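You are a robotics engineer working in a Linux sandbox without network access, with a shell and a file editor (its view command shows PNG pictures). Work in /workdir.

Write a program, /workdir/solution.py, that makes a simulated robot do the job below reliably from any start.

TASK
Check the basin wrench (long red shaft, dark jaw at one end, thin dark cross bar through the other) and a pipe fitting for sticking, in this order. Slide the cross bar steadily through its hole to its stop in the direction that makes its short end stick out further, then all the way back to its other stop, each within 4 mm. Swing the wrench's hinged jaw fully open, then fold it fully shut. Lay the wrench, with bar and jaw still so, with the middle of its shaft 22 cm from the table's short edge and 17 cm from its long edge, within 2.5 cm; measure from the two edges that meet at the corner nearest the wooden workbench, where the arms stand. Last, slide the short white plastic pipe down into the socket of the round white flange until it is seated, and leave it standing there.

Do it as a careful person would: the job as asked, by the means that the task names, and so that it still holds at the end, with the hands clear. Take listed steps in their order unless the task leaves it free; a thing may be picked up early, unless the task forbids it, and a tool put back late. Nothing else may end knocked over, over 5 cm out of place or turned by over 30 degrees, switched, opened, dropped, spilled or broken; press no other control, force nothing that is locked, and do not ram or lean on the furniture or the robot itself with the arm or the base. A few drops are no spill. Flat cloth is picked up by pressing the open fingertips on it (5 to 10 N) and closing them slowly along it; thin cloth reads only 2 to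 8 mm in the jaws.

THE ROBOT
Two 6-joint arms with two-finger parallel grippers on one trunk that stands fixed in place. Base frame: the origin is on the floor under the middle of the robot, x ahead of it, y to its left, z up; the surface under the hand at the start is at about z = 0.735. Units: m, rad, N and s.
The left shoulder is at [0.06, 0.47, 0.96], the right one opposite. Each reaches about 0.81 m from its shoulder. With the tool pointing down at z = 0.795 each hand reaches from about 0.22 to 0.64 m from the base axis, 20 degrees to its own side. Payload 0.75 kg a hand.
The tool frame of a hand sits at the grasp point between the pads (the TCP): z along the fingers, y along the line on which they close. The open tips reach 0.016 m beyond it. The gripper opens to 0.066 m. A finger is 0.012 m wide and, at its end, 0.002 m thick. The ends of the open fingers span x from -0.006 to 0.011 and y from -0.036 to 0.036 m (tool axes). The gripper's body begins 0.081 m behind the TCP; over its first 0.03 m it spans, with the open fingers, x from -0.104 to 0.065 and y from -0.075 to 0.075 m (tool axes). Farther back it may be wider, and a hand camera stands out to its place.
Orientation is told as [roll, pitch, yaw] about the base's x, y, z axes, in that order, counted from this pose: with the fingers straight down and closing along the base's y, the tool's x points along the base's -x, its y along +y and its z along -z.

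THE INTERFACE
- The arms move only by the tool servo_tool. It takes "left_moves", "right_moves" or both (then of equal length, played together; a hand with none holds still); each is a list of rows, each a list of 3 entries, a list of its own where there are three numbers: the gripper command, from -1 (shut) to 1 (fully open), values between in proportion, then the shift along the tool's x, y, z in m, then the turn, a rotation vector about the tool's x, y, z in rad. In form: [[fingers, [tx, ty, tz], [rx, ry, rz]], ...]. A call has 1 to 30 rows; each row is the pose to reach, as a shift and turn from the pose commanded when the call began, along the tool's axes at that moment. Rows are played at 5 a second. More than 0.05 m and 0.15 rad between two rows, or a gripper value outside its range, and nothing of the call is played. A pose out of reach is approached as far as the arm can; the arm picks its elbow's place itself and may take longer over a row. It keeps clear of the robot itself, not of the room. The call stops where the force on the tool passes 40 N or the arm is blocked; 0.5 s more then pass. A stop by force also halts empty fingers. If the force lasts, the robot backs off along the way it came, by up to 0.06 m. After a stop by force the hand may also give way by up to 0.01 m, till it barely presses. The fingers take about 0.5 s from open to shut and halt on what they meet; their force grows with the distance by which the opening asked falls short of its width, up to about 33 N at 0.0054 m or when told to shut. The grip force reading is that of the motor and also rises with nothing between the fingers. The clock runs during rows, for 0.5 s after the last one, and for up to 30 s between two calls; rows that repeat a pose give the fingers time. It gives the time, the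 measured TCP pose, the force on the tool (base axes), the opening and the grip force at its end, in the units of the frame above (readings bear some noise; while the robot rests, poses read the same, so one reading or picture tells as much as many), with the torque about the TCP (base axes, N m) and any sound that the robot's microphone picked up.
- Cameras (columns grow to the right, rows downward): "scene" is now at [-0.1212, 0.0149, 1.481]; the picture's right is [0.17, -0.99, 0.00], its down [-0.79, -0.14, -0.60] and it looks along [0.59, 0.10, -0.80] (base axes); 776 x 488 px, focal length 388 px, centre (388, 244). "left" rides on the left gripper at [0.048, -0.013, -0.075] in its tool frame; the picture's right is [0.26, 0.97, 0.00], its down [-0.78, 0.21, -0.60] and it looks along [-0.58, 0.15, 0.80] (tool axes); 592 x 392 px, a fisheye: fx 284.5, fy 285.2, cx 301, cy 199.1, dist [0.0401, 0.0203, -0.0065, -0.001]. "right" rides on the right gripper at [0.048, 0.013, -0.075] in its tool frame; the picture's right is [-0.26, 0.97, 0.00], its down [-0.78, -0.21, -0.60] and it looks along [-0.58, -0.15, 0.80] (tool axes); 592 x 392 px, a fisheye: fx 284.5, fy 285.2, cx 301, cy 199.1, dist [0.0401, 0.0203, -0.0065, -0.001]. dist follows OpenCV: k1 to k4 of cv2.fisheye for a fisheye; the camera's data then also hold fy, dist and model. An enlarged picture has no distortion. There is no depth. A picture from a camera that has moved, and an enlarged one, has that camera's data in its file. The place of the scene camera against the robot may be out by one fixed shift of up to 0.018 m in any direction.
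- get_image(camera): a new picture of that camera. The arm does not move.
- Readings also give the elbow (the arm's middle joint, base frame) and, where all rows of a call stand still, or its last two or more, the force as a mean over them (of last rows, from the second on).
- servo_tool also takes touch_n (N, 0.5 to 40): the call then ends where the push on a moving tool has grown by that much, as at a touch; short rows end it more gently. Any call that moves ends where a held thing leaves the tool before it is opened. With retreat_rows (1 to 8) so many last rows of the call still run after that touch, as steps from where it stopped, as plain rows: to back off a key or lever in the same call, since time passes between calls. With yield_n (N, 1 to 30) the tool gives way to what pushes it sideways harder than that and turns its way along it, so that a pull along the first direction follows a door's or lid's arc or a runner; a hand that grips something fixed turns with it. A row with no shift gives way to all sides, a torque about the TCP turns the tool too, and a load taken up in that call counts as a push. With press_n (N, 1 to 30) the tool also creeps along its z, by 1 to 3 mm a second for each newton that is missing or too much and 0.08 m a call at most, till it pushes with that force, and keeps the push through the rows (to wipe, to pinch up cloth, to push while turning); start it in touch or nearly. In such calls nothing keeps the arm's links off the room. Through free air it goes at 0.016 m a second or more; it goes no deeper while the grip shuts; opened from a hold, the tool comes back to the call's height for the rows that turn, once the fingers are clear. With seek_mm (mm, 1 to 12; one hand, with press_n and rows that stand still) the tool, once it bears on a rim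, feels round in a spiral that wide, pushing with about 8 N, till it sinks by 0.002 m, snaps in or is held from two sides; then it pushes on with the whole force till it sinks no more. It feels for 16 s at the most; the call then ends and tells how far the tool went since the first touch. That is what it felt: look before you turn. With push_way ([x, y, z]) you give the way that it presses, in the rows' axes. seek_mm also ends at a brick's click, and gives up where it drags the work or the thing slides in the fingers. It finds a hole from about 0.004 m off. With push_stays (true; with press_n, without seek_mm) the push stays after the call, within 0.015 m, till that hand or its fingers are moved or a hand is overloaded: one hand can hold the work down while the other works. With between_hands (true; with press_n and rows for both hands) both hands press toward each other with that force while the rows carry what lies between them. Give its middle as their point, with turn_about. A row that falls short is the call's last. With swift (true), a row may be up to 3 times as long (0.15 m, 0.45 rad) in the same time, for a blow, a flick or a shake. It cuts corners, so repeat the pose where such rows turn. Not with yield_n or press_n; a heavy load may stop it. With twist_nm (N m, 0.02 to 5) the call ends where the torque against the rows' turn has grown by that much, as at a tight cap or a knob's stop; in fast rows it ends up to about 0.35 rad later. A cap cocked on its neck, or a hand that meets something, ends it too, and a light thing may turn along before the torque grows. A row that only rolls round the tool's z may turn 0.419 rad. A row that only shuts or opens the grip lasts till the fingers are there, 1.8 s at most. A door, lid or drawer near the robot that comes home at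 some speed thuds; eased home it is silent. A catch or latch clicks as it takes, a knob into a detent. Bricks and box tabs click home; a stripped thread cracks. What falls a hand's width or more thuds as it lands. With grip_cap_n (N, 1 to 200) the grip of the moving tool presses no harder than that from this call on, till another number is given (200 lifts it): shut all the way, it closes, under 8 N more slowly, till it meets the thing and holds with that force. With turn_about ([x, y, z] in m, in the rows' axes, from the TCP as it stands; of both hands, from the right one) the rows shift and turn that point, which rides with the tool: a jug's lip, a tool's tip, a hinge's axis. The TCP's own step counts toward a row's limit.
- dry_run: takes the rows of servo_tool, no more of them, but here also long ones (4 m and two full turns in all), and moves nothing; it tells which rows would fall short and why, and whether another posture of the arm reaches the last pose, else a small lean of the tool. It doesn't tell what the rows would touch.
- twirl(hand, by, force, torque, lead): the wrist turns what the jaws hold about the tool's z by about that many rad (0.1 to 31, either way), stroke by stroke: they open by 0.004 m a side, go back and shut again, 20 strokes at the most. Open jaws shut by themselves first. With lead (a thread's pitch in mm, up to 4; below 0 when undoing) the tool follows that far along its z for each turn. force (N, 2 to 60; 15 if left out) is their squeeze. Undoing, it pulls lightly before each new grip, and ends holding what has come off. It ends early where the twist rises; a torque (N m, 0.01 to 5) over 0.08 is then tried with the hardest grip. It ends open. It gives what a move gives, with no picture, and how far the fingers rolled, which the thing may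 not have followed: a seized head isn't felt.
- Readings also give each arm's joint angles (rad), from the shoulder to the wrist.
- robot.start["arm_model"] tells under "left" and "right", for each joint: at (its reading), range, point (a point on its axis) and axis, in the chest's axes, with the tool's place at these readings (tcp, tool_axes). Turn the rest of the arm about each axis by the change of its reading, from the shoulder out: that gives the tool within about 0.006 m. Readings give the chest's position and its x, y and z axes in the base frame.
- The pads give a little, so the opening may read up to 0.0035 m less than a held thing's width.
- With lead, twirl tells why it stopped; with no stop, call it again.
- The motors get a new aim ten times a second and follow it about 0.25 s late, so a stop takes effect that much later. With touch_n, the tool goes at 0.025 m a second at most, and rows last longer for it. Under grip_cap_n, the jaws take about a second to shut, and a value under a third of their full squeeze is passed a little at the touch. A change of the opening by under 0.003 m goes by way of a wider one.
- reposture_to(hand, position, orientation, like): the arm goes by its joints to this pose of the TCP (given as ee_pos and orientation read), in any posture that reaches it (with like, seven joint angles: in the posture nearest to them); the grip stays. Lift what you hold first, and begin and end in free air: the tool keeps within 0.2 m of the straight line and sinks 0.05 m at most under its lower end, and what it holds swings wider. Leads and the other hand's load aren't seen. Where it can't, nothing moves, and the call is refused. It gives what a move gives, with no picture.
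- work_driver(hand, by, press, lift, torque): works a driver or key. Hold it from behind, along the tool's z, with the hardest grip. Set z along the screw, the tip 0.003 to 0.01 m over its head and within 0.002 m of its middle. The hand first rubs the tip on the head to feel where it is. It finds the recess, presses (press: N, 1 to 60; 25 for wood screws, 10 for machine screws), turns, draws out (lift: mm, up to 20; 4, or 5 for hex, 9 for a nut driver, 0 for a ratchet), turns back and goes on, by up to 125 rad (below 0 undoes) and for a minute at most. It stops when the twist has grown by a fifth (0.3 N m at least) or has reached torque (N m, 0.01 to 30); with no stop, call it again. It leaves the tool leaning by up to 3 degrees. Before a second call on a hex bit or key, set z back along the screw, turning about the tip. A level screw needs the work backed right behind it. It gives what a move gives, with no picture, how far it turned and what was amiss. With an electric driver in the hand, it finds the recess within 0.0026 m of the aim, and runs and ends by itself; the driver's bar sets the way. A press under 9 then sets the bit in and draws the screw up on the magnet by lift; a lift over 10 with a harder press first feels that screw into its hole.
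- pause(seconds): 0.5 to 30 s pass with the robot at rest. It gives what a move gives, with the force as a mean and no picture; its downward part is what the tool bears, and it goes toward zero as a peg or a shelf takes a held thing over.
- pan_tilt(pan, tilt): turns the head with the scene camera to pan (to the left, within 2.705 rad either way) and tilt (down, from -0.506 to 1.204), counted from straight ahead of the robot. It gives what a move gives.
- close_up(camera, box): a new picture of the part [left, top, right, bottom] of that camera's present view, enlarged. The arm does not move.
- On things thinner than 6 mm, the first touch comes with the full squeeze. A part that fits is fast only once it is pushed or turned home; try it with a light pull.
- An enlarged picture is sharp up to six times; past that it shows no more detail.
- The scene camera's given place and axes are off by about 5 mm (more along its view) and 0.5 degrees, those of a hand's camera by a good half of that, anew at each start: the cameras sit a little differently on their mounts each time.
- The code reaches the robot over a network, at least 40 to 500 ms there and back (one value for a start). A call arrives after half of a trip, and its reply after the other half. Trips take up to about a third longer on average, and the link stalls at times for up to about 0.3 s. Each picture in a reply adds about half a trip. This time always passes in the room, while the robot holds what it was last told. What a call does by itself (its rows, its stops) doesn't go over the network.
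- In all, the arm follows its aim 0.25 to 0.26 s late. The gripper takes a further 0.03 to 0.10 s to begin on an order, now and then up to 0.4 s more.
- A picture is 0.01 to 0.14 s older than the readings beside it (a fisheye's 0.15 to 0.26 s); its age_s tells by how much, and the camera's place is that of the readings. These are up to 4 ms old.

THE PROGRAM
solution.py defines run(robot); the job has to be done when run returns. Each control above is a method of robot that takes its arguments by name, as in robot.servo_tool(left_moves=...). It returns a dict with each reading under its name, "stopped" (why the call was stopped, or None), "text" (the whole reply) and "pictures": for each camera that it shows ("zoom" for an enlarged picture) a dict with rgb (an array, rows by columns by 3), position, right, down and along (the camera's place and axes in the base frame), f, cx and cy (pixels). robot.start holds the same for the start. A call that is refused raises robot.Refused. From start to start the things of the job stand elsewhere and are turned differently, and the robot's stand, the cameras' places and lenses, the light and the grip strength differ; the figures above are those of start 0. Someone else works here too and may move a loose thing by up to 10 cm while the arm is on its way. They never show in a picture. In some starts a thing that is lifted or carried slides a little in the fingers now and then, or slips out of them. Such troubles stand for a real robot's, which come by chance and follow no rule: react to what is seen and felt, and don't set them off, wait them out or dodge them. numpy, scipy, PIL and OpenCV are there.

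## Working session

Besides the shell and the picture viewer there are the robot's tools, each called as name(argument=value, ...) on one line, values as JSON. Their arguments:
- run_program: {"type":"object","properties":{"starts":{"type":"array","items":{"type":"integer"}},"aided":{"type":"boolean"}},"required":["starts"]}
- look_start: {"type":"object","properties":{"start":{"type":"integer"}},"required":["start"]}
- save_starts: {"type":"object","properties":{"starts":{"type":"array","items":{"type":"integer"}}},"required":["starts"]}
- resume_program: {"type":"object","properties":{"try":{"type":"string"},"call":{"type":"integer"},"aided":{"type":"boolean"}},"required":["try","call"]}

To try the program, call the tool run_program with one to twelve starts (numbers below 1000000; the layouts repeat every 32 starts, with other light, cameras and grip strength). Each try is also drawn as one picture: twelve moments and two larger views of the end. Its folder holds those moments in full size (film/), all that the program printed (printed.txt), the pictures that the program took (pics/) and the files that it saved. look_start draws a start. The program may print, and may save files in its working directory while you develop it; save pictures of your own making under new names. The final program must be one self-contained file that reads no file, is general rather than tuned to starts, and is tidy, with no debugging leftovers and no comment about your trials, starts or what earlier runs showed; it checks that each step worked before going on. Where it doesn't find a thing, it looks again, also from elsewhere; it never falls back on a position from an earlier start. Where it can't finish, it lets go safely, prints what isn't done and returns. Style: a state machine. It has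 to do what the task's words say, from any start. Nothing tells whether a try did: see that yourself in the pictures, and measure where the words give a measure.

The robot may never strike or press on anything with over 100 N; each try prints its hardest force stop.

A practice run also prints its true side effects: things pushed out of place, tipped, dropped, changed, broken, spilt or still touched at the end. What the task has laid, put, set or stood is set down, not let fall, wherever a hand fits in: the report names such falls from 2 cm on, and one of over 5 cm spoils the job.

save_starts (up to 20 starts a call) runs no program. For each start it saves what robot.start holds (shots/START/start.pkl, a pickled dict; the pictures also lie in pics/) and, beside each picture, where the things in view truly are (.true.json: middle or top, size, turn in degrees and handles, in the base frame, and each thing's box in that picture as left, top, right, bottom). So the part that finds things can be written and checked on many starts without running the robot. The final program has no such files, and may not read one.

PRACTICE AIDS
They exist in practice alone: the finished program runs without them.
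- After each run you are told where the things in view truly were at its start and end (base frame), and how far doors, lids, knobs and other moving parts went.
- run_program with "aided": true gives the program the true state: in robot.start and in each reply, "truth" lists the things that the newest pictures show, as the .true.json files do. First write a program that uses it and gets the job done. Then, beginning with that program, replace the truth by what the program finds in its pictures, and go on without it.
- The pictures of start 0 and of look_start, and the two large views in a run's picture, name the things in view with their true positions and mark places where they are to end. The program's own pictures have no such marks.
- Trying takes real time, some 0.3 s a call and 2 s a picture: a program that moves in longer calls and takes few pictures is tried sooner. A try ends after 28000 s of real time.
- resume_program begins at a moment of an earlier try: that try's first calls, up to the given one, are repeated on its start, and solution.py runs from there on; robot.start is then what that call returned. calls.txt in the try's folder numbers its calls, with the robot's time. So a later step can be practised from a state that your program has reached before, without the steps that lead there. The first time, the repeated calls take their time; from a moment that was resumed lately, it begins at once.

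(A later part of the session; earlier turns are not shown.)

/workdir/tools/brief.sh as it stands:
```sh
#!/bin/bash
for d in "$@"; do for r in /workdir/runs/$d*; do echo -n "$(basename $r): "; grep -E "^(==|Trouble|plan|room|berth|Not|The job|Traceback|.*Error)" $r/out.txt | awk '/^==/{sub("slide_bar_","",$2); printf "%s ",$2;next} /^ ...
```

run_program(starts=[222,223,224,225,226,227,228,229,230,231,232,252], aided=true)

```text
start 222: the program ran to its end; ended at 611 s after 239 calls; force stops 0; side effects: none; picture: runs/055_start222/film.png
truly, at the start (base frame, m): wrench cross bar middle [0.245, 0.032, 0.744], slid to 0.008 (shut 0.0, open 0.03); wrench jaw middle [0.464, 0.199, 0.746], turned to 0.2 degrees (shut 0.0, open 60.0); basin wrench middle [0.355, 0.104, 0.745], turned 46.0 degrees; white pipe stub middle [0.382, -0.068, 0.746], turned 14.0 degrees; socket flange middle [0.476, 0.062, 0.751], turned -45.0 degrees; brad box middle [0.569, 0.353, 0.746], turned 108.0 degrees; bagged supply tube middle [0.344, 0.286, 0.745], turned 43.0 degrees; solder spool middle [0.645, 0.325, 0.756], turned 5.0 degrees; rubber eraser block middle [0.517, -0.142, 0.747], turned 35.0 degrees; large roller wheel middle [0.501, 0.14, 0.747], turned to 0.7 degrees (shut 0.0, open 360.0); torpedo level middle [0.647, 0.234, 0.747], turned 136.0 degrees; square key middle [0.544, -0.14, 0.742], turned -56.0 degrees; rubber stopper middle [0.539, -0.167, 0.746], turned 45.0 degrees; carpenter pencil middle [0.569, -0.103, 0.741], turned 27.0 degrees; brass slug middle [0.565, -0.121, 0.741], turned 45.0 degrees; spline roller middle [0.59, 0.135, 0.747], turned -3.0 degrees
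truly, at the end (base frame, m): wrench cross bar middle [0.265, 0.007, 0.744], slid to 0.0003 (shut 0.0, open 0.03); wrench jaw middle [0.484, 0.177, 0.746], turned to 0.0 degrees (shut 0.0, open 60.0); basin wrench middle [0.379, 0.077, 0.745], turned 49.0 degrees; white pipe stub middle [0.474, 0.063, 0.796], turned -50.0 degrees; socket flange middle [0.474, 0.063, 0.751], turned -44.0 degrees; bagged supply tube middle [0.344, 0.286, 0.745], turned 43.0 degrees
truly, parts that move: wrench cross bar slides from 0 (shut) to 30 (open) mm: 8 at the start, -0 to 30 on the way, 0.3 at the end; wrench jaw turns from 0 (shut) to 60 (open) degrees: 0.2 at the start, 0 to 60 on the way, 0 at the end; large roller wheel turns from 0 (shut) to 360 (open) degrees: 0.7 at the start, 0.7 to 0.7 on the way, 0.7 at the end; left tool box latch turns from 0 (shut) to 100 (open) degrees: 84 at the start, 84 to 84 on the way, 84 at the end; small roller wheel turns from 0 (shut) to 360 (open) degrees: 0.4 at the start, 0.4 to 0.4 on the way, 0.4 at the end
Trouble: the basin wrench caught on something
Trouble: the left arm was stopped: stopped in row 1 (left hand): the held thing left the tool; the commanded pose is now the measured one
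The job is done.

start 223: the program ran to its end; ended at 414 s after 191 calls; force stops 0; side effects: none; picture: runs/055_start223/film.png
truly, at the start (base frame, m): wrench cross bar middle [0.284, 0.058, 0.744], slid to 0.008 (shut 0.0, open 0.03); wrench jaw middle [0.503, 0.224, 0.746], turned to 0.2 degrees (shut 0.0, open 60.0); basin wrench middle [0.395, 0.129, 0.745], turned 46.0 degrees; white pipe stub middle [0.494, -0.069, 0.746], turned -35.0 degrees; socket flange middle [0.511, 0.026, 0.751], turned -45.0 degrees; bagged supply tube middle [0.379, 0.251, 0.745], turned 43.0 degrees; brad box middle [0.604, 0.317, 0.746], turned 108.0 degrees; large roller wheel middle [0.537, 0.104, 0.747], turned to 0.7 degrees (shut 0.0, open 360.0); rubber stopper middle [0.574, -0.202, 0.746], turned 45.0 degrees; steel coupler middle [0.604, -0.177, 0.744], turned 45.0 degrees; solder spool middle [0.681, 0.29, 0.756], turned 5.0 degrees; rubber washer middle [0.623, -0.156, 0.74], turned 45.0 degrees; midget wrench pouch middle [0.622, 0.021, 0.738], turned 44.0 degrees; large socket middle [0.636, -0.143, 0.748], turned 45.0 degrees; torpedo level middle [0.683, 0.198, 0.747], turned 136.0 degrees; spline roller middle [0.625, 0.099, 0.747], turned -3.0 degrees
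truly, at the end (base frame, m): wrench cross bar middle [0.317, -0.048, 0.744], slid to 0.0 (shut 0.0, open 0.03); wrench jaw middle [0.502, 0.157, 0.746], turned to 0.0 degrees (shut 0.0, open 60.0); basin wrench middle [0.416, 0.041, 0.745], turned 59.0 degrees; white pipe stub middle [0.511, 0.025, 0.796], turned -151.0 degrees; socket flange middle [0.511, 0.025, 0.751], turned -45.0 degrees; bagged supply tube middle [0.379, 0.251, 0.745], turned 43.0 degrees
truly, parts that move: wrench cross bar slides from 0 (shut) to 30 (open) mm: 8 at the start, -0 to 30 on the way, 0 at the end; wrench jaw turns from 0 (shut) to 60 (open) degrees: 0.2 at the start, -0 to 60 on the way, 0 at the end; large roller wheel turns from 0 (shut) to 360 (open) degrees: 0.7 at the start, 0.7 to 0.7 on the way, 0.7 at the end; small roller wheel turns from 0 (shut) to 360 (open) degrees: 0.4 at the start, 0.4 to 0.4 on the way, 0.4 at the end
Trouble: the basin wrench is not where it was
The job is done.

start 224: the program ran to its end; ended at 425 s after 183 calls; force stops 0; side effects: none; picture: runs/055_start224/film.png
truly, at the start (base frame, m): wrench cross bar middle [0.262, -0.024, 0.744], slid to 0.008 (shut 0.0, open 0.03); wrench jaw middle [0.481, 0.143, 0.746], turned to 0.2 degrees (shut 0.0, open 60.0); basin wrench middle [0.373, 0.048, 0.745], turned 46.0 degrees; white pipe stub middle [0.425, -0.033, 0.746], turned -32.0 degrees; socket flange middle [0.511, 0.026, 0.751], turned -45.0 degrees; bagged supply tube middle [0.379, 0.251, 0.745], turned 43.0 degrees; brad box middle [0.604, 0.317, 0.746], turned 108.0 degrees; rubber eraser block middle [0.552, -0.177, 0.747], turned 35.0 degrees; square key middle [0.58, -0.175, 0.742],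 turned -56.0 degrees; rubber stopper middle [0.574, -0.202, 0.746], turned 45.0 degrees; dark nut middle [0.588, -0.166, 0.741], turned 45.0 degrees; large roller wheel middle [0.537, 0.104, 0.747], turned to 0.7 degrees (shut 0.0, open 360.0); brass slug middle [0.6, -0.157, 0.741], turned 45.0 degrees; carpenter pencil middle [0.604, -0.139, 0.741], turned 27.0 degrees; steel coupler middle [0.604, -0.177, 0.744], turned 45.0 degrees; solder spool middle [0.681, 0.29, 0.756], turned 5.0 degrees
truly, at the end (base frame, m): wrench cross bar middle [0.432, -0.095, 0.744], slid to 0.0005 (shut 0.0, open 0.03); wrench jaw middle [0.374, 0.175, 0.746], turned to 0.8 degrees (shut 0.0, open 60.0); basin wrench middle [0.418, 0.038, 0.745], turned 113.0 degrees; folding table top [0.778, -0.141, 0.735], turned -45.0 degrees; white pipe stub middle [0.511, 0.026, 0.796], turned -104.0 degrees; socket flange middle [0.511, 0.026, 0.751], turned -44.0 degrees; bagged supply tube middle [0.378, 0.252, 0.745], turned 43.0 degrees
truly, parts that move: wrench cross bar slides from 0 (shut) to 30 (open) mm: 8 at the start, -0 to 30 on the way, 0.5 at the end; wrench jaw turns from 0 (shut) to 60 (open) degrees: 0.2 at the start, -0 to 60 on the way, 0.8 at the end; large roller wheel turns from 0 (shut) to 360 (open) degrees: 0.7 at the start, 0.7 to 0.7 on the way, 0.7 at the end; small roller wheel turns from 0 (shut) to 360 (open) degrees: 0.4 at the start, 0.4 to 0.4 on the way, 0.4 at the end
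The job is done.

start 225: the program ran to its end; ended at 361 s after 175 calls; force stops 0; side effects: none; picture: runs/055_start225/film.png
truly, at the start (base frame, m): wrench cross bar middle [0.243, 0.091, 0.744], slid to 0.008 (shut 0.0, open 0.03); wrench jaw middle [0.462, 0.258, 0.746], turned to 0.2 degrees (shut 0.0, open 60.0); basin wrench middle [0.353, 0.162, 0.745], turned 46.0 degrees; white pipe stub middle [0.358, -0.076, 0.746], turned 89.0 degrees; socket flange middle [0.419, 0.059, 0.751], turned 163.0 degrees; rubber eraser block middle [0.517, -0.142, 0.747], turned 35.0 degrees; large roller wheel middle [0.501, 0.14, 0.747], turned to 0.7 degrees (shut 0.0, open 360.0); bagged supply tube middle [0.344, 0.286, 0.745], turned 43.0 degrees; square key middle [0.544, -0.14, 0.742], turned -56.0 degrees; rubber stopper middle [0.539, -0.167, 0.746], turned 45.0 degrees; brad box middle [0.569, 0.353, 0.746], turned 108.0 degrees; steel coupler middle [0.569, -0.141, 0.744], turned 45.0 degrees; midget wrench pouch middle [0.587, 0.056, 0.738], turned 44.0 degrees; rubber washer middle [0.587, -0.12, 0.74], turned 45.0 degrees; large socket middle [0.601, -0.108, 0.748], turned 45.0 degrees; spline roller middle [0.59, 0.135, 0.747], turned -3.0 degrees
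truly, at the end (base frame, m): wrench cross bar middle [0.271, -0.011, 0.744], slid to 0.0001 (shut 0.0, open 0.03); wrench jaw middle [0.461, 0.19, 0.746], turned to 0.0 degrees (shut 0.0, open 60.0); basin wrench middle [0.373, 0.076, 0.745], turned 57.0 degrees; folding table top [0.742, -0.106, 0.735], turned -45.0 degrees; white pipe stub middle [0.442, 0.055, 0.796], turned 64.0 degrees; socket flange middle [0.442, 0.055, 0.751], turned 164.0 degrees; bagged supply tube middle [0.344, 0.286, 0.745], turned 43.0 degrees; brad box middle [0.569, 0.353, 0.746], turned 108.0 degrees; left tool box latch middle [0.701, -0.408, 0.924], turned to 84.0 degrees (shut 0.0, open 100.0)
truly, parts that move: wrench cross bar slides from 0 (shut) to 30 (open) mm: 8 at the start, -0 to 30 on the way, 0.1 at the end; wrench jaw turns from 0 (shut) to 60 (open) degrees: 0.2 at the start, -0 to 60 on the way, 0 at the end; large roller wheel turns from 0 (shut) to 360 (open) degrees: 0.7 at the start, 0.7 to 0.7 on the way, 0.7 at the end; left tool box latch turns from 0 (shut) to 100 (open) degrees: 84 at the start, 84 to 84 on the way, 84 at the end; small roller wheel turns from 0 (shut) to 360 (open) degrees: 0.4 at the start, 0.4 to 0.4 on the way, 0.4 at the end
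The job is done.

start 226: the program ran to its end; ended at 374 s after 174 calls; force stops 0; side effects: none; picture: runs/055_start226/film.png
truly, at the start (base frame, m): wrench cross bar middle [0.25, 0.102, 0.744], slid to 0.008 (shut 0.0, open 0.03); wrench jaw middle [0.469, 0.269, 0.746], turned to 0.2 degrees (shut 0.0, open 60.0); basin wrench middle [0.36, 0.174, 0.745], turned 46.0 degrees; white pipe stub middle [0.423, -0.058, 0.746], turned -161.0 degrees; socket flange middle [0.419, 0.078, 0.751], turned -48.0 degrees; bagged supply tube middle [0.344, 0.286, 0.745], turned 43.0 degrees; large roller wheel middle [0.501, 0.14, 0.747], turned to 0.7 degrees (shut 0.0, open 360.0); brad box middle [0.569, 0.353, 0.746], turned 108.0 degrees; rubber eraser block middle [0.517, -0.142, 0.747], turned 35.0 degrees; square key middle [0.544, -0.14, 0.742], turned -56.0 degrees; midget wrench pouch middle [0.587, 0.056, 0.738], turned 44.0 degrees; rubber stopper middle [0.539, -0.167, 0.746], turned 45.0 degrees; steel coupler middle [0.569, -0.141, 0.744], turned 45.0 degrees; spline roller middle [0.59, 0.135, 0.747], turned -3.0 degrees; large socket middle [0.601, -0.108, 0.748], turned 45.0 degrees; solder spool middle [0.645, 0.325, 0.756], turned 5.0 degrees
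truly, at the end (base frame, m): wrench cross bar middle [0.275, -0.01, 0.744], slid to 0.0005 (shut 0.0, open 0.03); wrench jaw middle [0.465, 0.191, 0.746], turned to 0.0 degrees (shut 0.0, open 60.0); basin wrench middle [0.376, 0.077, 0.745], turned 57.0 degrees; white pipe stub middle [0.444, 0.068, 0.796], turned 160.0 degrees; socket flange middle [0.444, 0.068, 0.751], turned -49.0 degrees; bagged supply tube middle [0.344, 0.286, 0.745], turned 43.0 degrees
truly, parts that move: wrench cross bar slides from 0 (shut) to 30 (open) mm: 8 at the start, -0 to 30 on the way, 0.5 at the end; wrench jaw turns from 0 (shut) to 60 (open) degrees: 0.2 at the start, -0 to 60 on the way, 0 at the end; large roller wheel turns from 0 (shut) to 360 (open) degrees: 0.7 at the start, 0.7 to 0.7 on the way, 0.7 at the end; left tool box latch turns from 0 (shut) to 100 (open) degrees: 84 at the start, 84 to 84 on the way, 84 at the end; small roller wheel turns from 0 (shut) to 360 (open) degrees: 0.4 at the start, 0.4 to 0.4 on the way, 0.4 at the end
The job is done.

start 227: the program ran to its end; ended at 514 s after 210 calls; force stops 0; side effects: none; picture: runs/055_start227/film.png
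truly, at the start (base frame, m): wrench cross bar middle [0.299, 0.085, 0.745], slid to 0.008 (shut 0.0, open 0.03); wrench jaw middle [0.518, 0.252, 0.746], turned to 0.2 degrees (shut 0.0, open 60.0); basin wrench middle [0.41, 0.156, 0.745], turned 46.0 degrees; white pipe stub middle [0.429, -0.156, 0.746], turned 11.0 degrees; socket flange middle [0.436, 0.045, 0.751], turned 44.0 degrees; bagged supply tube middle [0.379, 0.251, 0.745], turned 43.0 degrees; large roller wheel middle [0.536, 0.103, 0.747], turned to 0.8 degrees (shut 0.0, open 360.0); brad box middle [0.604, 0.317, 0.746], turned 108.0 degrees; rubber eraser block middle [0.552, -0.177, 0.747], turned 35.0 degrees
truly, at the end (base frame, m): wrench cross bar middle [0.291, -0.007, 0.744], slid to 0.0017 (shut 0.0, open 0.03); wrench jaw middle [0.534, 0.125, 0.746], turned to 0.1 degrees (shut 0.0, open 60.0); basin wrench middle [0.414, 0.045, 0.745], turned 39.0 degrees; folding table top [0.778, -0.141, 0.735], turned -45.0 degrees; white pipe stub middle [0.416, -0.037, 0.796], turned -8.0 degrees; socket flange middle [0.416, -0.037, 0.751], turned 48.0 degrees; bagged supply tube middle [0.38, 0.253, 0.745], turned 43.0 degrees
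truly, parts that move: wrench cross bar slides from 0 (shut) to 30 (open) mm: 8 at the start, -0 to 30 on the way, 1.7 at the end; wrench jaw turns from 0 (shut) to 60 (open) degrees: 0.2 at the start, -0 to 60 on the way, 0.1 at the end; large roller wheel turns from 0 (shut) to 360 (open) degrees: 0.8 at the start, -10.3 to 0.8 on the way, -10.3 at the end; small roller wheel turns from 0 (shut) to 360 (open) degrees: 0.1 at the start, 0.1 to 0.1 on the way, 0.1 at the end
Trouble: the flange is not where it was
Trouble: the left arm was stopped: stopped in row 13 (left hand): the held thing left the tool; the commanded pose is now the measured one
The job is done.

start 228: the program ran to its end; ended at 360 s after 161 calls; force stops 0; side effects: none; picture: runs/055_start228/film.png
truly, at the start (base frame, m): wrench cross bar middle [0.232, 0.001, 0.744], slid to 0.008 (shut 0.0, open 0.03); wrench jaw middle [0.451, 0.168, 0.746], turned to 0.2 degrees (shut 0.0, open 60.0); basin wrench middle [0.343, 0.072, 0.745], turned 46.0 degrees; white pipe stub middle [0.368, -0.037, 0.746], turned 60.0 degrees; socket flange middle [0.447, 0.071, 0.751], turned 38.0 degrees; bagged supply tube middle [0.344, 0.286, 0.745], turned 43.0 degrees; brad box middle [0.569, 0.353, 0.746], turned 108.0 degrees; rubber eraser block middle [0.517, -0.142, 0.747], turned 35.0 degrees; solder spool middle [0.645, 0.325, 0.756], turned 5.0 degrees; large roller wheel middle [0.501, 0.14, 0.747], turned to 0.7 degrees (shut 0.0, open 360.0); square key middle [0.544, -0.14, 0.742], turned -56.0 degrees; torpedo level middle [0.647, 0.234, 0.747], turned 136.0 degrees; rubber stopper middle [0.539, -0.167, 0.746], turned 45.0 degrees; spline roller middle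 [0.59, 0.135, 0.747], turned -3.0 degrees; steel coupler middle [0.569, -0.141, 0.744], turned 45.0 degrees; large screwdriver middle [0.604, 0.193, 0.748], turned 153.0 degrees
truly, at the end (base frame, m): wrench cross bar middle [0.281, -0.017, 0.744], slid to 0.0001 (shut 0.0, open 0.03); wrench jaw middle [0.464, 0.189, 0.746], turned to -0.0 degrees (shut 0.0, open 60.0); basin wrench middle [0.379, 0.073, 0.745], turned 59.0 degrees; white pipe stub middle [0.45, 0.068, 0.796], turned 65.0 degrees; socket flange middle [0.45, 0.068, 0.751], turned 38.0 degrees; bagged supply tube middle [0.344, 0.286, 0.745], turned 43.0 degrees; brad box middle [0.569, 0.353, 0.746], turned 108.0 degrees
truly, parts that move: wrench cross bar slides from 0 (shut) to 30 (open) mm: 8 at the start, -0 to 30 on the way, 0.1 at the end; wrench jaw turns from 0 (shut) to 60 (open) degrees: 0.2 at the start, -0 to 60 on the way, -0 at the end; large roller wheel turns from 0 (shut) to 360 (open) degrees: 0.7 at the start, 0.7 to 0.7 on the way, 0.7 at the end; left tool box latch turns from 0 (shut) to 100 (open) degrees: 84 at the start, 84 to 84 on the way, 84 at the end; small roller wheel turns from 0 (shut) to 360 (open) degrees: 0.4 at the start, 0.4 to 0.4 on the way, 0.4 at the end
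The job is done.

start 229: the program ran to its end; ended at 442 s after 188 calls; force stops 0; side effects: none; picture: runs/055_start229/film.png
truly, at the start (base frame, m): wrench cross bar middle [0.248, -0.08, 0.744], slid to 0.008 (shut 0.0, open 0.03); wrench jaw middle [0.521, -0.117, 0.746], turned to 0.2 degrees (shut 0.0, open 60.0); basin wrench middle [0.376, -0.108, 0.745], turned 1.0 degrees; folding table top [0.45, -0.6, 0.735], turned -90.0 degrees; white pipe stub middle [0.252, -0.333, 0.746], turned -4.0 degrees; socket flange middle [0.38, -0.293, 0.751], turned -90.0 degrees; bagged supply tube middle [0.445, -0.041, 0.745], turned -2.0 degrees; amber screwdriver middle [0.399, -0.453, 0.751], turned -179.0 degrees; yellow pencil middle [0.412, -0.441, 0.744], turned -177.0 degrees; large socket middle [0.349, -0.501, 0.748], turned 0.0 degrees; flux brush middle [0.327, -0.445, 0.741], turned 3.0 degrees; carpenter pencil middle [0.329, -0.475, 0.741], turned -18.0 degrees; thin wrench middle [0.455, -0.479, 0.745], turned -4.0 degrees; brass slug middle [0.314, -0.485, 0.741], turned 0.0 degrees; tote tray middle [0.441, -0.544, 0.763], turned 3.0 degrees; rubber washer middle [0.33, -0.5, 0.74], turned 0.0 degrees
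truly, at the end (base frame, m): wrench cross bar middle [0.272, -0.335, 0.744], slid to 0.0002 (shut 0.0, open 0.03); wrench jaw middle [0.359, -0.072, 0.746], turned to 2.0 degrees (shut 0.0, open 60.0); basin wrench middle [0.327, -0.214, 0.745], turned 82.0 degrees; folding table top [0.45, -0.6, 0.735], turned -90.0 degrees; white pipe stub middle [0.381, -0.29, 0.796], turned -95.0 degrees; socket flange middle [0.381, -0.29, 0.751], turned -89.0 degrees; left tool box latch middle [0.207, -0.784, 0.924], turned to 84.0 degrees (shut 0.0, open 100.0); screw packet middle [0.319, -0.754, 0.825], turned 4.0 degrees; steel coupler middle [0.302, -0.502, 0.744], turned 0.0 degrees; parts dish middle [0.322, -0.765, 0.83], turned 1.0 degrees; rubber stopper middle [0.263, -0.499, 0.746], turned 0.0 degrees; wooden dowel middle [0.292, -0.591, 0.741], turned -2.0 degrees; pocket screwdriver middle [0.333, -0.607, 0.744], turned -4.0 degrees; large socket middle [0.349, -0.501, 0.748], turned 0.0 degrees; green cap middle [0.274, -0.619, 0.744], turned 0.0 degrees; steel ferrule middle [0.345, -0.596, 0.742], turned 0.0 degrees
truly, parts that move: wrench cross bar slides from 0 (shut) to 30 (open) mm: 8 at the start, -0 to 30 on the way, 0.2 at the end; wrench jaw turns from 0 (shut) to 60 (open) degrees: 0.2 at the start, -0 to 60 on the way, 2 at the end; left tool box latch turns from 0 (shut) to 100 (open) degrees: 84 at the start, 84 to 84 on the way, 84 at the end; large roller wheel turns from 0 (shut) to 360 (open) degrees: 0.7 at the start, 0.7 to 0.7 on the way, 0.7 at the end; small roller wheel turns from 0 (shut) to 360 (open) degrees: 0.4 at the start, 0.4 to 0.4 on the way, 0.4 at the end
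Trouble: the right arm was stopped: it fell short
The job is done.

start 230: the program ran to its end; ended at 405 s after 159 calls; force stops 0; side effects: none; picture: runs/055_start230/film.png
truly, at the start (base frame, m): wrench cross bar middle [0.255, 0.068, 0.744], slid to 0.008 (shut 0.0, open 0.03); wrench jaw middle [0.473, 0.234, 0.746], turned to 0.2 degrees (shut 0.0, open 60.0); basin wrench middle [0.365, 0.139, 0.745], turned 46.0 degrees; white pipe stub middle [0.414, -0.104, 0.746], turned 50.0 degrees; socket flange middle [0.47, 0.03, 0.751], turned -49.0 degrees; bagged supply tube middle [0.379, 0.251, 0.745], turned 43.0 degrees; brad box middle [0.604, 0.318, 0.746], turned 108.0 degrees; large roller wheel middle [0.537, 0.104, 0.747], turned to 0.7 degrees (shut 0.0, open 360.0); rubber eraser block middle [0.552, -0.177, 0.747], turned 35.0 degrees; solder spool middle [0.681, 0.29, 0.756], turned 5.0 degrees; midget wrench pouch middle [0.622, 0.021, 0.738], turned 44.0 degrees; carpenter pencil middle [0.604, -0.139, 0.741], turned 27.0 degrees; rubber stopper middle [0.574, -0.202, 0.746], turned 45.0 degrees; steel coupler middle [0.604, -0.176, 0.744], turned 45.0 degrees; spline roller middle [0.625, 0.1, 0.747], turned -3.0 degrees; torpedo level middle [0.683, 0.199, 0.747], turned 136.0 degrees
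truly, at the end (base frame, m): wrench cross bar middle [0.334, -0.066, 0.744], slid to 0.0006 (shut 0.0, open 0.03); wrench jaw middle [0.469, 0.176, 0.746], turned to 0.0 degrees (shut 0.0, open 60.0); basin wrench middle [0.411, 0.043, 0.745], turned 71.0 degrees; white pipe stub middle [0.476, 0.03, 0.796], turned -56.0 degrees; socket flange middle [0.476, 0.03, 0.751], turned -48.0 degrees; bagged supply tube middle [0.379, 0.251, 0.745], turned 43.0 degrees
truly, parts that move: wrench cross bar slides from 0 (shut) to 30 (open) mm: 8 at the start, -0 to 30 on the way, 0.6 at the end; wrench jaw turns from 0 (shut) to 60 (open) degrees: 0.2 at the start, -0 to 60 on the way, 0 at the end; large roller wheel turns from 0 (shut) to 360 (open) degrees: 0.7 at the start, 0.7 to 0.7 on the way, 0.7 at the end; small roller wheel turns from 0 (shut) to 360 (open) degrees: 0.4 at the start, 0.4 to 0.4 on the way, 0.4 at the end; left tool box latch turns from 0 (shut) to 100 (open) degrees: 84 at the start, 84 to 84 on the way, 84 at the end
The job is done.

start 231: the program ran to its end; ended at 417 s after 178 calls; force stops 0; side effects: none; picture: runs/055_start231/film.png
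truly, at the start (base frame, m): wrench cross bar middle [0.241, -0.01, 0.744], slid to 0.008 (shut 0.0, open 0.03); wrench jaw middle [0.46, 0.157, 0.746], turned to 0.2 degrees (shut 0.0, open 60.0); basin wrench middle [0.352, 0.062, 0.745], turned 46.0 degrees; white pipe stub middle [0.412, -0.135, 0.746], turned 87.0 degrees; socket flange middle [0.453, 0.021, 0.751], turned 133.0 degrees; bagged supply tube middle [0.379, 0.251, 0.745], turned 43.0 degrees; large roller wheel middle [0.537, 0.104, 0.747], turned to 0.7 degrees (shut 0.0, open 360.0); rubber stopper middle [0.574, -0.202, 0.746], turned 45.0 degrees; steel coupler middle [0.604, -0.177, 0.744], turned 45.0 degrees; midget wrench pouch middle [0.622, 0.021, 0.738], turned 44.0 degrees; brad box middle [0.604, 0.317, 0.746], turned 108.0 degrees; large socket middle [0.636, -0.143, 0.748], turned 45.0 degrees; spline roller middle [0.625, 0.099, 0.747], turned -3.0 degrees; torpedo level middle [0.683, 0.198, 0.747], turned 136.0 degrees; solder spool middle [0.681, 0.29, 0.756], turned 5.0 degrees; large screwdriver middle [0.639, 0.158, 0.748], turned 153.0 degrees
truly, at the end (base frame, m): wrench cross bar middle [0.33, -0.066, 0.744], slid to 0.0001 (shut 0.0, open 0.03); wrench jaw middle [0.474, 0.17, 0.746], turned to 0.0 degrees (shut 0.0, open 60.0); basin wrench middle [0.411, 0.04, 0.745], turned 69.0 degrees; folding table top [0.778, -0.141, 0.735], turned -45.0 degrees; white pipe stub middle [0.486, 0.044, 0.796], turned -57.0 degrees; socket flange middle [0.486, 0.044, 0.751], turned 132.0 degrees; bagged supply tube middle [0.379, 0.251, 0.745], turned 43.0 degrees
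truly, parts that move: wrench cross bar slides from 0 (shut) to 30 (open) mm: 8 at the start, -0 to 30 on the way, 0.1 at the end; wrench jaw turns from 0 (shut) to 60 (open) degrees: 0.2 at the start, -0 to 60 on the way, 0 at the end; large roller wheel turns from 0 (shut) to 360 (open) degrees: 0.7 at the start, 0.7 to 0.7 on the way, 0.7 at the end; small roller wheel turns from 0 (shut) to 360 (open) degrees: 0.4 at the start, 0.4 to 0.4 on the way, 0.4 at the end; left tool box latch turns from 0 (shut) to 100 (open) degrees: 84 at the start, 84 to 84 on the way, 84 at the end
The job is done.

start 232: the program ran to its end; ended at 426 s after 176 calls; force stops 0; side effects: none; picture: runs/055_start232/film.png
truly, at the start (base frame, m): wrench cross bar middle [0.275, 0.003, 0.744], slid to 0.008 (shut 0.0, open 0.03); wrench jaw middle [0.494, 0.17, 0.746], turned to 0.2 degrees (shut 0.0, open 60.0); basin wrench middle [0.386, 0.075, 0.745], turned 46.0 degrees; white pipe stub middle [0.456, -0.203, 0.746], turned 134.0 degrees; socket flange middle [0.462, 0.018, 0.751], turned 44.0 degrees; bagged supply tube middle [0.379, 0.251, 0.745], turned 43.0 degrees; brad box middle [0.604, 0.317, 0.746], turned 108.0 degrees; large roller wheel middle [0.537, 0.104, 0.747], turned to 0.7 degrees (shut 0.0, open 360.0); solder spool middle [0.681, 0.29, 0.756], turned 5.0 degrees; torpedo level middle [0.683, 0.198, 0.747], turned 136.0 degrees; spline roller middle [0.625, 0.099, 0.747], turned -3.0 degrees; large screwdriver middle [0.639, 0.158, 0.748], turned 153.0 degrees; bagged drain plug middle [0.765, 0.209, 0.775], turned -45.0 degrees; midget wrench pouch middle [0.622, 0.021, 0.738], turned 44.0 degrees; rubber eraser block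 middle [0.552, -0.177, 0.747], turned 35.0 degrees; square key middle [0.58, -0.175, 0.742], turned -56.0 degrees
truly, at the end (base frame, m): wrench cross bar middle [0.312, -0.048, 0.744], slid to 0.0002 (shut 0.0, open 0.03); wrench jaw middle [0.491, 0.163, 0.746], turned to 0.2 degrees (shut 0.0, open 60.0); basin wrench middle [0.409, 0.044, 0.745], turned 60.0 degrees; folding table top [0.778, -0.141, 0.735], turned -45.0 degrees; white pipe stub middle [0.469, 0.014, 0.796], turned 100.0 degrees; socket flange middle [0.469, 0.014, 0.751], turned 44.0 degrees; bagged supply tube middle [0.379, 0.251, 0.745], turned 43.0 degrees
truly, parts that move: wrench cross bar slides from 0 (shut) to 30 (open) mm: 8 at the start, -0 to 30 on the way, 0.2 at the end; wrench jaw turns from 0 (shut) to 60 (open) degrees: 0.2 at the start, -0 to 60 on the way, 0.2 at the end; large roller wheel turns from 0 (shut) to 360 (open) degrees: 0.7 at the start, 0.7 to 0.7 on the way, 0.7 at the end; small roller wheel turns from 0 (shut) to 360 (open) degrees: 0.4 at the start, 0.4 to 0.4 on the way, 0.4 at the end; left tool box latch turns from 0 (shut) to 100 (open) degrees: 84 at the start, 84 to 84 on the way, 84 at the end
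The job is done.

start 252: the program ran to its end; ended at 357 s after 169 calls; force stops 0; side effects: none; picture: runs/055_start252/film.png
truly, at the start (base frame, m): wrench cross bar middle [0.298, 0.47, 0.744], slid to 0.008 (shut 0.0, open 0.03); wrench jaw middle [0.571, 0.433, 0.746], turned to 0.2 degrees (shut 0.0, open 60.0); basin wrench middle [0.427, 0.442, 0.745], turned 1.0 degrees; folding table top [0.55, -0.05, 0.735], turned -90.0 degrees; white pipe stub middle [0.297, 0.299, 0.746], turned -49.0 degrees; socket flange middle [0.461, 0.283, 0.751], turned -166.0 degrees; rubber stopper middle [0.363, 0.051, 0.746], turned 0.0 degrees; rubber eraser block middle [0.365, 0.084, 0.747], turned -10.0 degrees; square key middle [0.386, 0.066, 0.742], turned -101.0 degrees; steel coupler middle [0.402, 0.048, 0.744], turned 0.0 degrees; dark nut middle [0.398, 0.067, 0.741], turned 0.0 degrees; brass slug middle [0.414, 0.065, 0.741], turned 0.0 degrees; wooden dowel middle [0.392, -0.041, 0.741], turned -2.0 degrees; green cap middle [0.374, -0.069, 0.744], turned 0.0 degrees; rubber washer middle [0.43, 0.05, 0.74], turned 0.0 degrees; carpenter pencil middle [0.429, 0.075, 0.741], turned -18.0 degrees
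truly, at the end (base frame, m): wrench cross bar middle [0.298, 0.385, 0.744], slid to 0.0002 (shut 0.0, open 0.03); wrench jaw middle [0.571, 0.338, 0.746], turned to 0.2 degrees (shut 0.0, open 60.0); basin wrench middle [0.427, 0.349, 0.745], turned 1.0 degrees; folding table top [0.55, -0.05, 0.735], turned -90.0 degrees; white pipe stub middle [0.465, 0.28, 0.796], turned 80.0 degrees; socket flange middle [0.464, 0.28, 0.751], turned -168.0 degrees; right tool box latch middle [0.307, -0.531, 0.924], turned to 84.0 degrees (shut 0.0, open 100.0); braided connector middle [0.427, -0.444, 0.816], turned -90.0 degrees; copper pipe middle [0.449, -0.469, 0.803], turned 4.0 degrees; oil tin cap middle [0.441, -0.59, 0.787], turned 100.0 degrees; hand cleaner jar middle [0.485, -0.522, 0.791], turned 119.0 degrees; tool box middle [0.477, -0.383, 0.834], turned -90.0 degrees; cutting oil tin middle [0.477, -0.584, 0.787], turned 100.0 degrees; ferrule pack middle [0.467, -0.424, 0.801], turned -102.0 degrees; primer can cap middle [0.556, -0.495, 0.856], turned 0.0 degrees; brass plug middle [0.461, -0.489, 0.77], turned 0.0 degrees
truly, parts that move: wrench cross bar slides from 0 (shut) to 30 (open) mm: 8 at the start, -0 to 30 on the way, 0.2 at the end; wrench jaw turns from 0 (shut) to 60 (open) degrees: 0.2 at the start, -0 to 60 on the way, 0.2 at the end; right tool box latch turns from 0 (shut) to 100 (open) degrees: 84 at the start, 84 to 84 on the way, 84 at the end; left tool box latch turns from 0 (shut) to 100 (open) degrees: 84 at the start, 84 to 84 on the way, 84 at the end; large roller wheel turns from 0 (shut) to 360 (open) degrees: 0.7 at the start, 0.7 to 0.7 on the way, 0.7 at the end; small roller wheel turns from 0 (shut) to 360 (open) degrees: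 0.4 at the start, 0.4 to 0.4 on the way, 0.4 at the end
Trouble: the basin wrench is not where it was
The job is done.
```

```bash
cd /workdir && tools/brief.sh 055_ | head -150
```

```text
055_start222:  out (b 0.1r) out (b 0.02r) out (b 0.18r) back (b 0.1r) swing_jaw (b 0.24l) lay_wrench [berth 0.25] (b 0.0l) <Trouble: the basin wrench caught on something> recover <Trouble: the left arm was stopped: stopped in row 1 (left hand): the held thing left the tool; the commanded p> recover survey lay_wrench [berth 0.76] (b 0.0l) check_wrench survey seat_pipe (w 0.86r) find_socket enter_socket push_home find_socket enter_socket push_home find_socket enter_socket push_home check_all <The job is done.> 
055_start223:  out (b 0.14l) <Trouble: the basin wrench is not where it was> recover survey out (b 0.38r) out (b 0.09r) back (b 0.38r) swing_jaw (b 0.0l) lay_wrench [berth 0.66] (b 0.31l) check_wrench survey seat_pipe (w 1.3l) find_socket enter_socket push_home check_all <The job is done.> 
055_start224:  out (b 0.0r) back (b 0.0r) swing_jaw (b 0.12l) lay_wrench [berth 2.13] (w 0.39l) (b 0.15l) check_wrench survey seat_pipe (w 0.44l) find_socket enter_socket push_home check_all <The job is done.> 
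055_start225:  out (b 0.2l) back (b 0.04l) swing_jaw (b 0.0l) lay_wrench [berth 2.3] (f 0.23l) (b 0.04l) check_wrench survey seat_pipe (w 0.54l) find_socket enter_socket push_home check_all <The job is done.> 
055_start226:  out (b 0.34l) back (b 0.0l) swing_jaw (b 0.0l) lay_wrench [berth 2.53] (f 0.19l) (b 0.03l) check_wrench survey seat_pipe (w 0.76r) find_socket enter_socket push_home check_all <The job is done.> 
055_start227:  out (b 0.21l) back (b 0.36l) swing_jaw (b 0.15l) lay_wrench [berth 3.61] (f 0.23l) <Trouble: the flange is not where it was> recover survey lay_wrench [berth 1.32] (b 0.3l) <Trouble: the left arm was stopped: stopped in row 13 (left hand): the held thing left the tool; the commanded > recover survey lay_wrench [room 2.55] (b 1.05l) [berth 0.66] (b 0.33l) check_wrench survey seat_pipe (w 0.66r) find_socket enter_socket push_home check_all <The job is done.> 
055_start228:  out (b 0.0r) back (b 0.06r) swing_jaw (b 0.0l) lay_wrench [berth 0.71] (b 0.03l) check_wrench survey seat_pipe (w 1.16l) find_socket enter_socket push_home check_all <The job is done.> 
055_start229:  out [room 3.83] (b 0.0r) (b 0.0r) back (b 0.0r) swing_jaw (b 1.65r) lay_wrench [berth 2.05] (w 1.99r) (b 1.83r) check_wrench survey seat_pipe (w 0.75r) find_socket enter_socket push_home <Trouble: the right arm was stopped: it fell short> recover survey check_all <The job is done.> 
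055_start230:  out (b 0.44l) back (b 0.1l) swing_jaw (b 0.0l) lay_wrench [berth 1.74] (b 1.8l) check_wrench survey seat_pipe (w 1.77r) find_socket enter_socket push_home check_all <The job is done.> 
055_start231:  out (b 0.0r) back (b 0.11r) swing_jaw (b 0.05l) lay_wrench [berth 2.42] (f 0.4l) (b 0.26l) check_wrench survey seat_pipe (w 0.63r) find_socket enter_socket push_home check_all <The job is done.> 
055_start232:  out (b 0.0r) out (b 0.0r) back (b 0.02r) swing_jaw (b 0.15l) lay_wrench [berth 1.3] (b 1.84l) check_wrench survey seat_pipe (w 0.47r) find_socket enter_socket push_home check_all <The job is done.> 
055_start252:  out (b 0.1l) <Trouble: the basin wrench is not where it was> recover survey out [room 11.04] (b 0.0l) (b 0.11l) back (b 0.12l) swing_jaw (b 0.39l) lay_wrench [berth 1.1] (b 0.0l) check_wrench survey seat_pipe (w 1.58l) find_socket enter_socket push_home check_all <The job is done.> 
```

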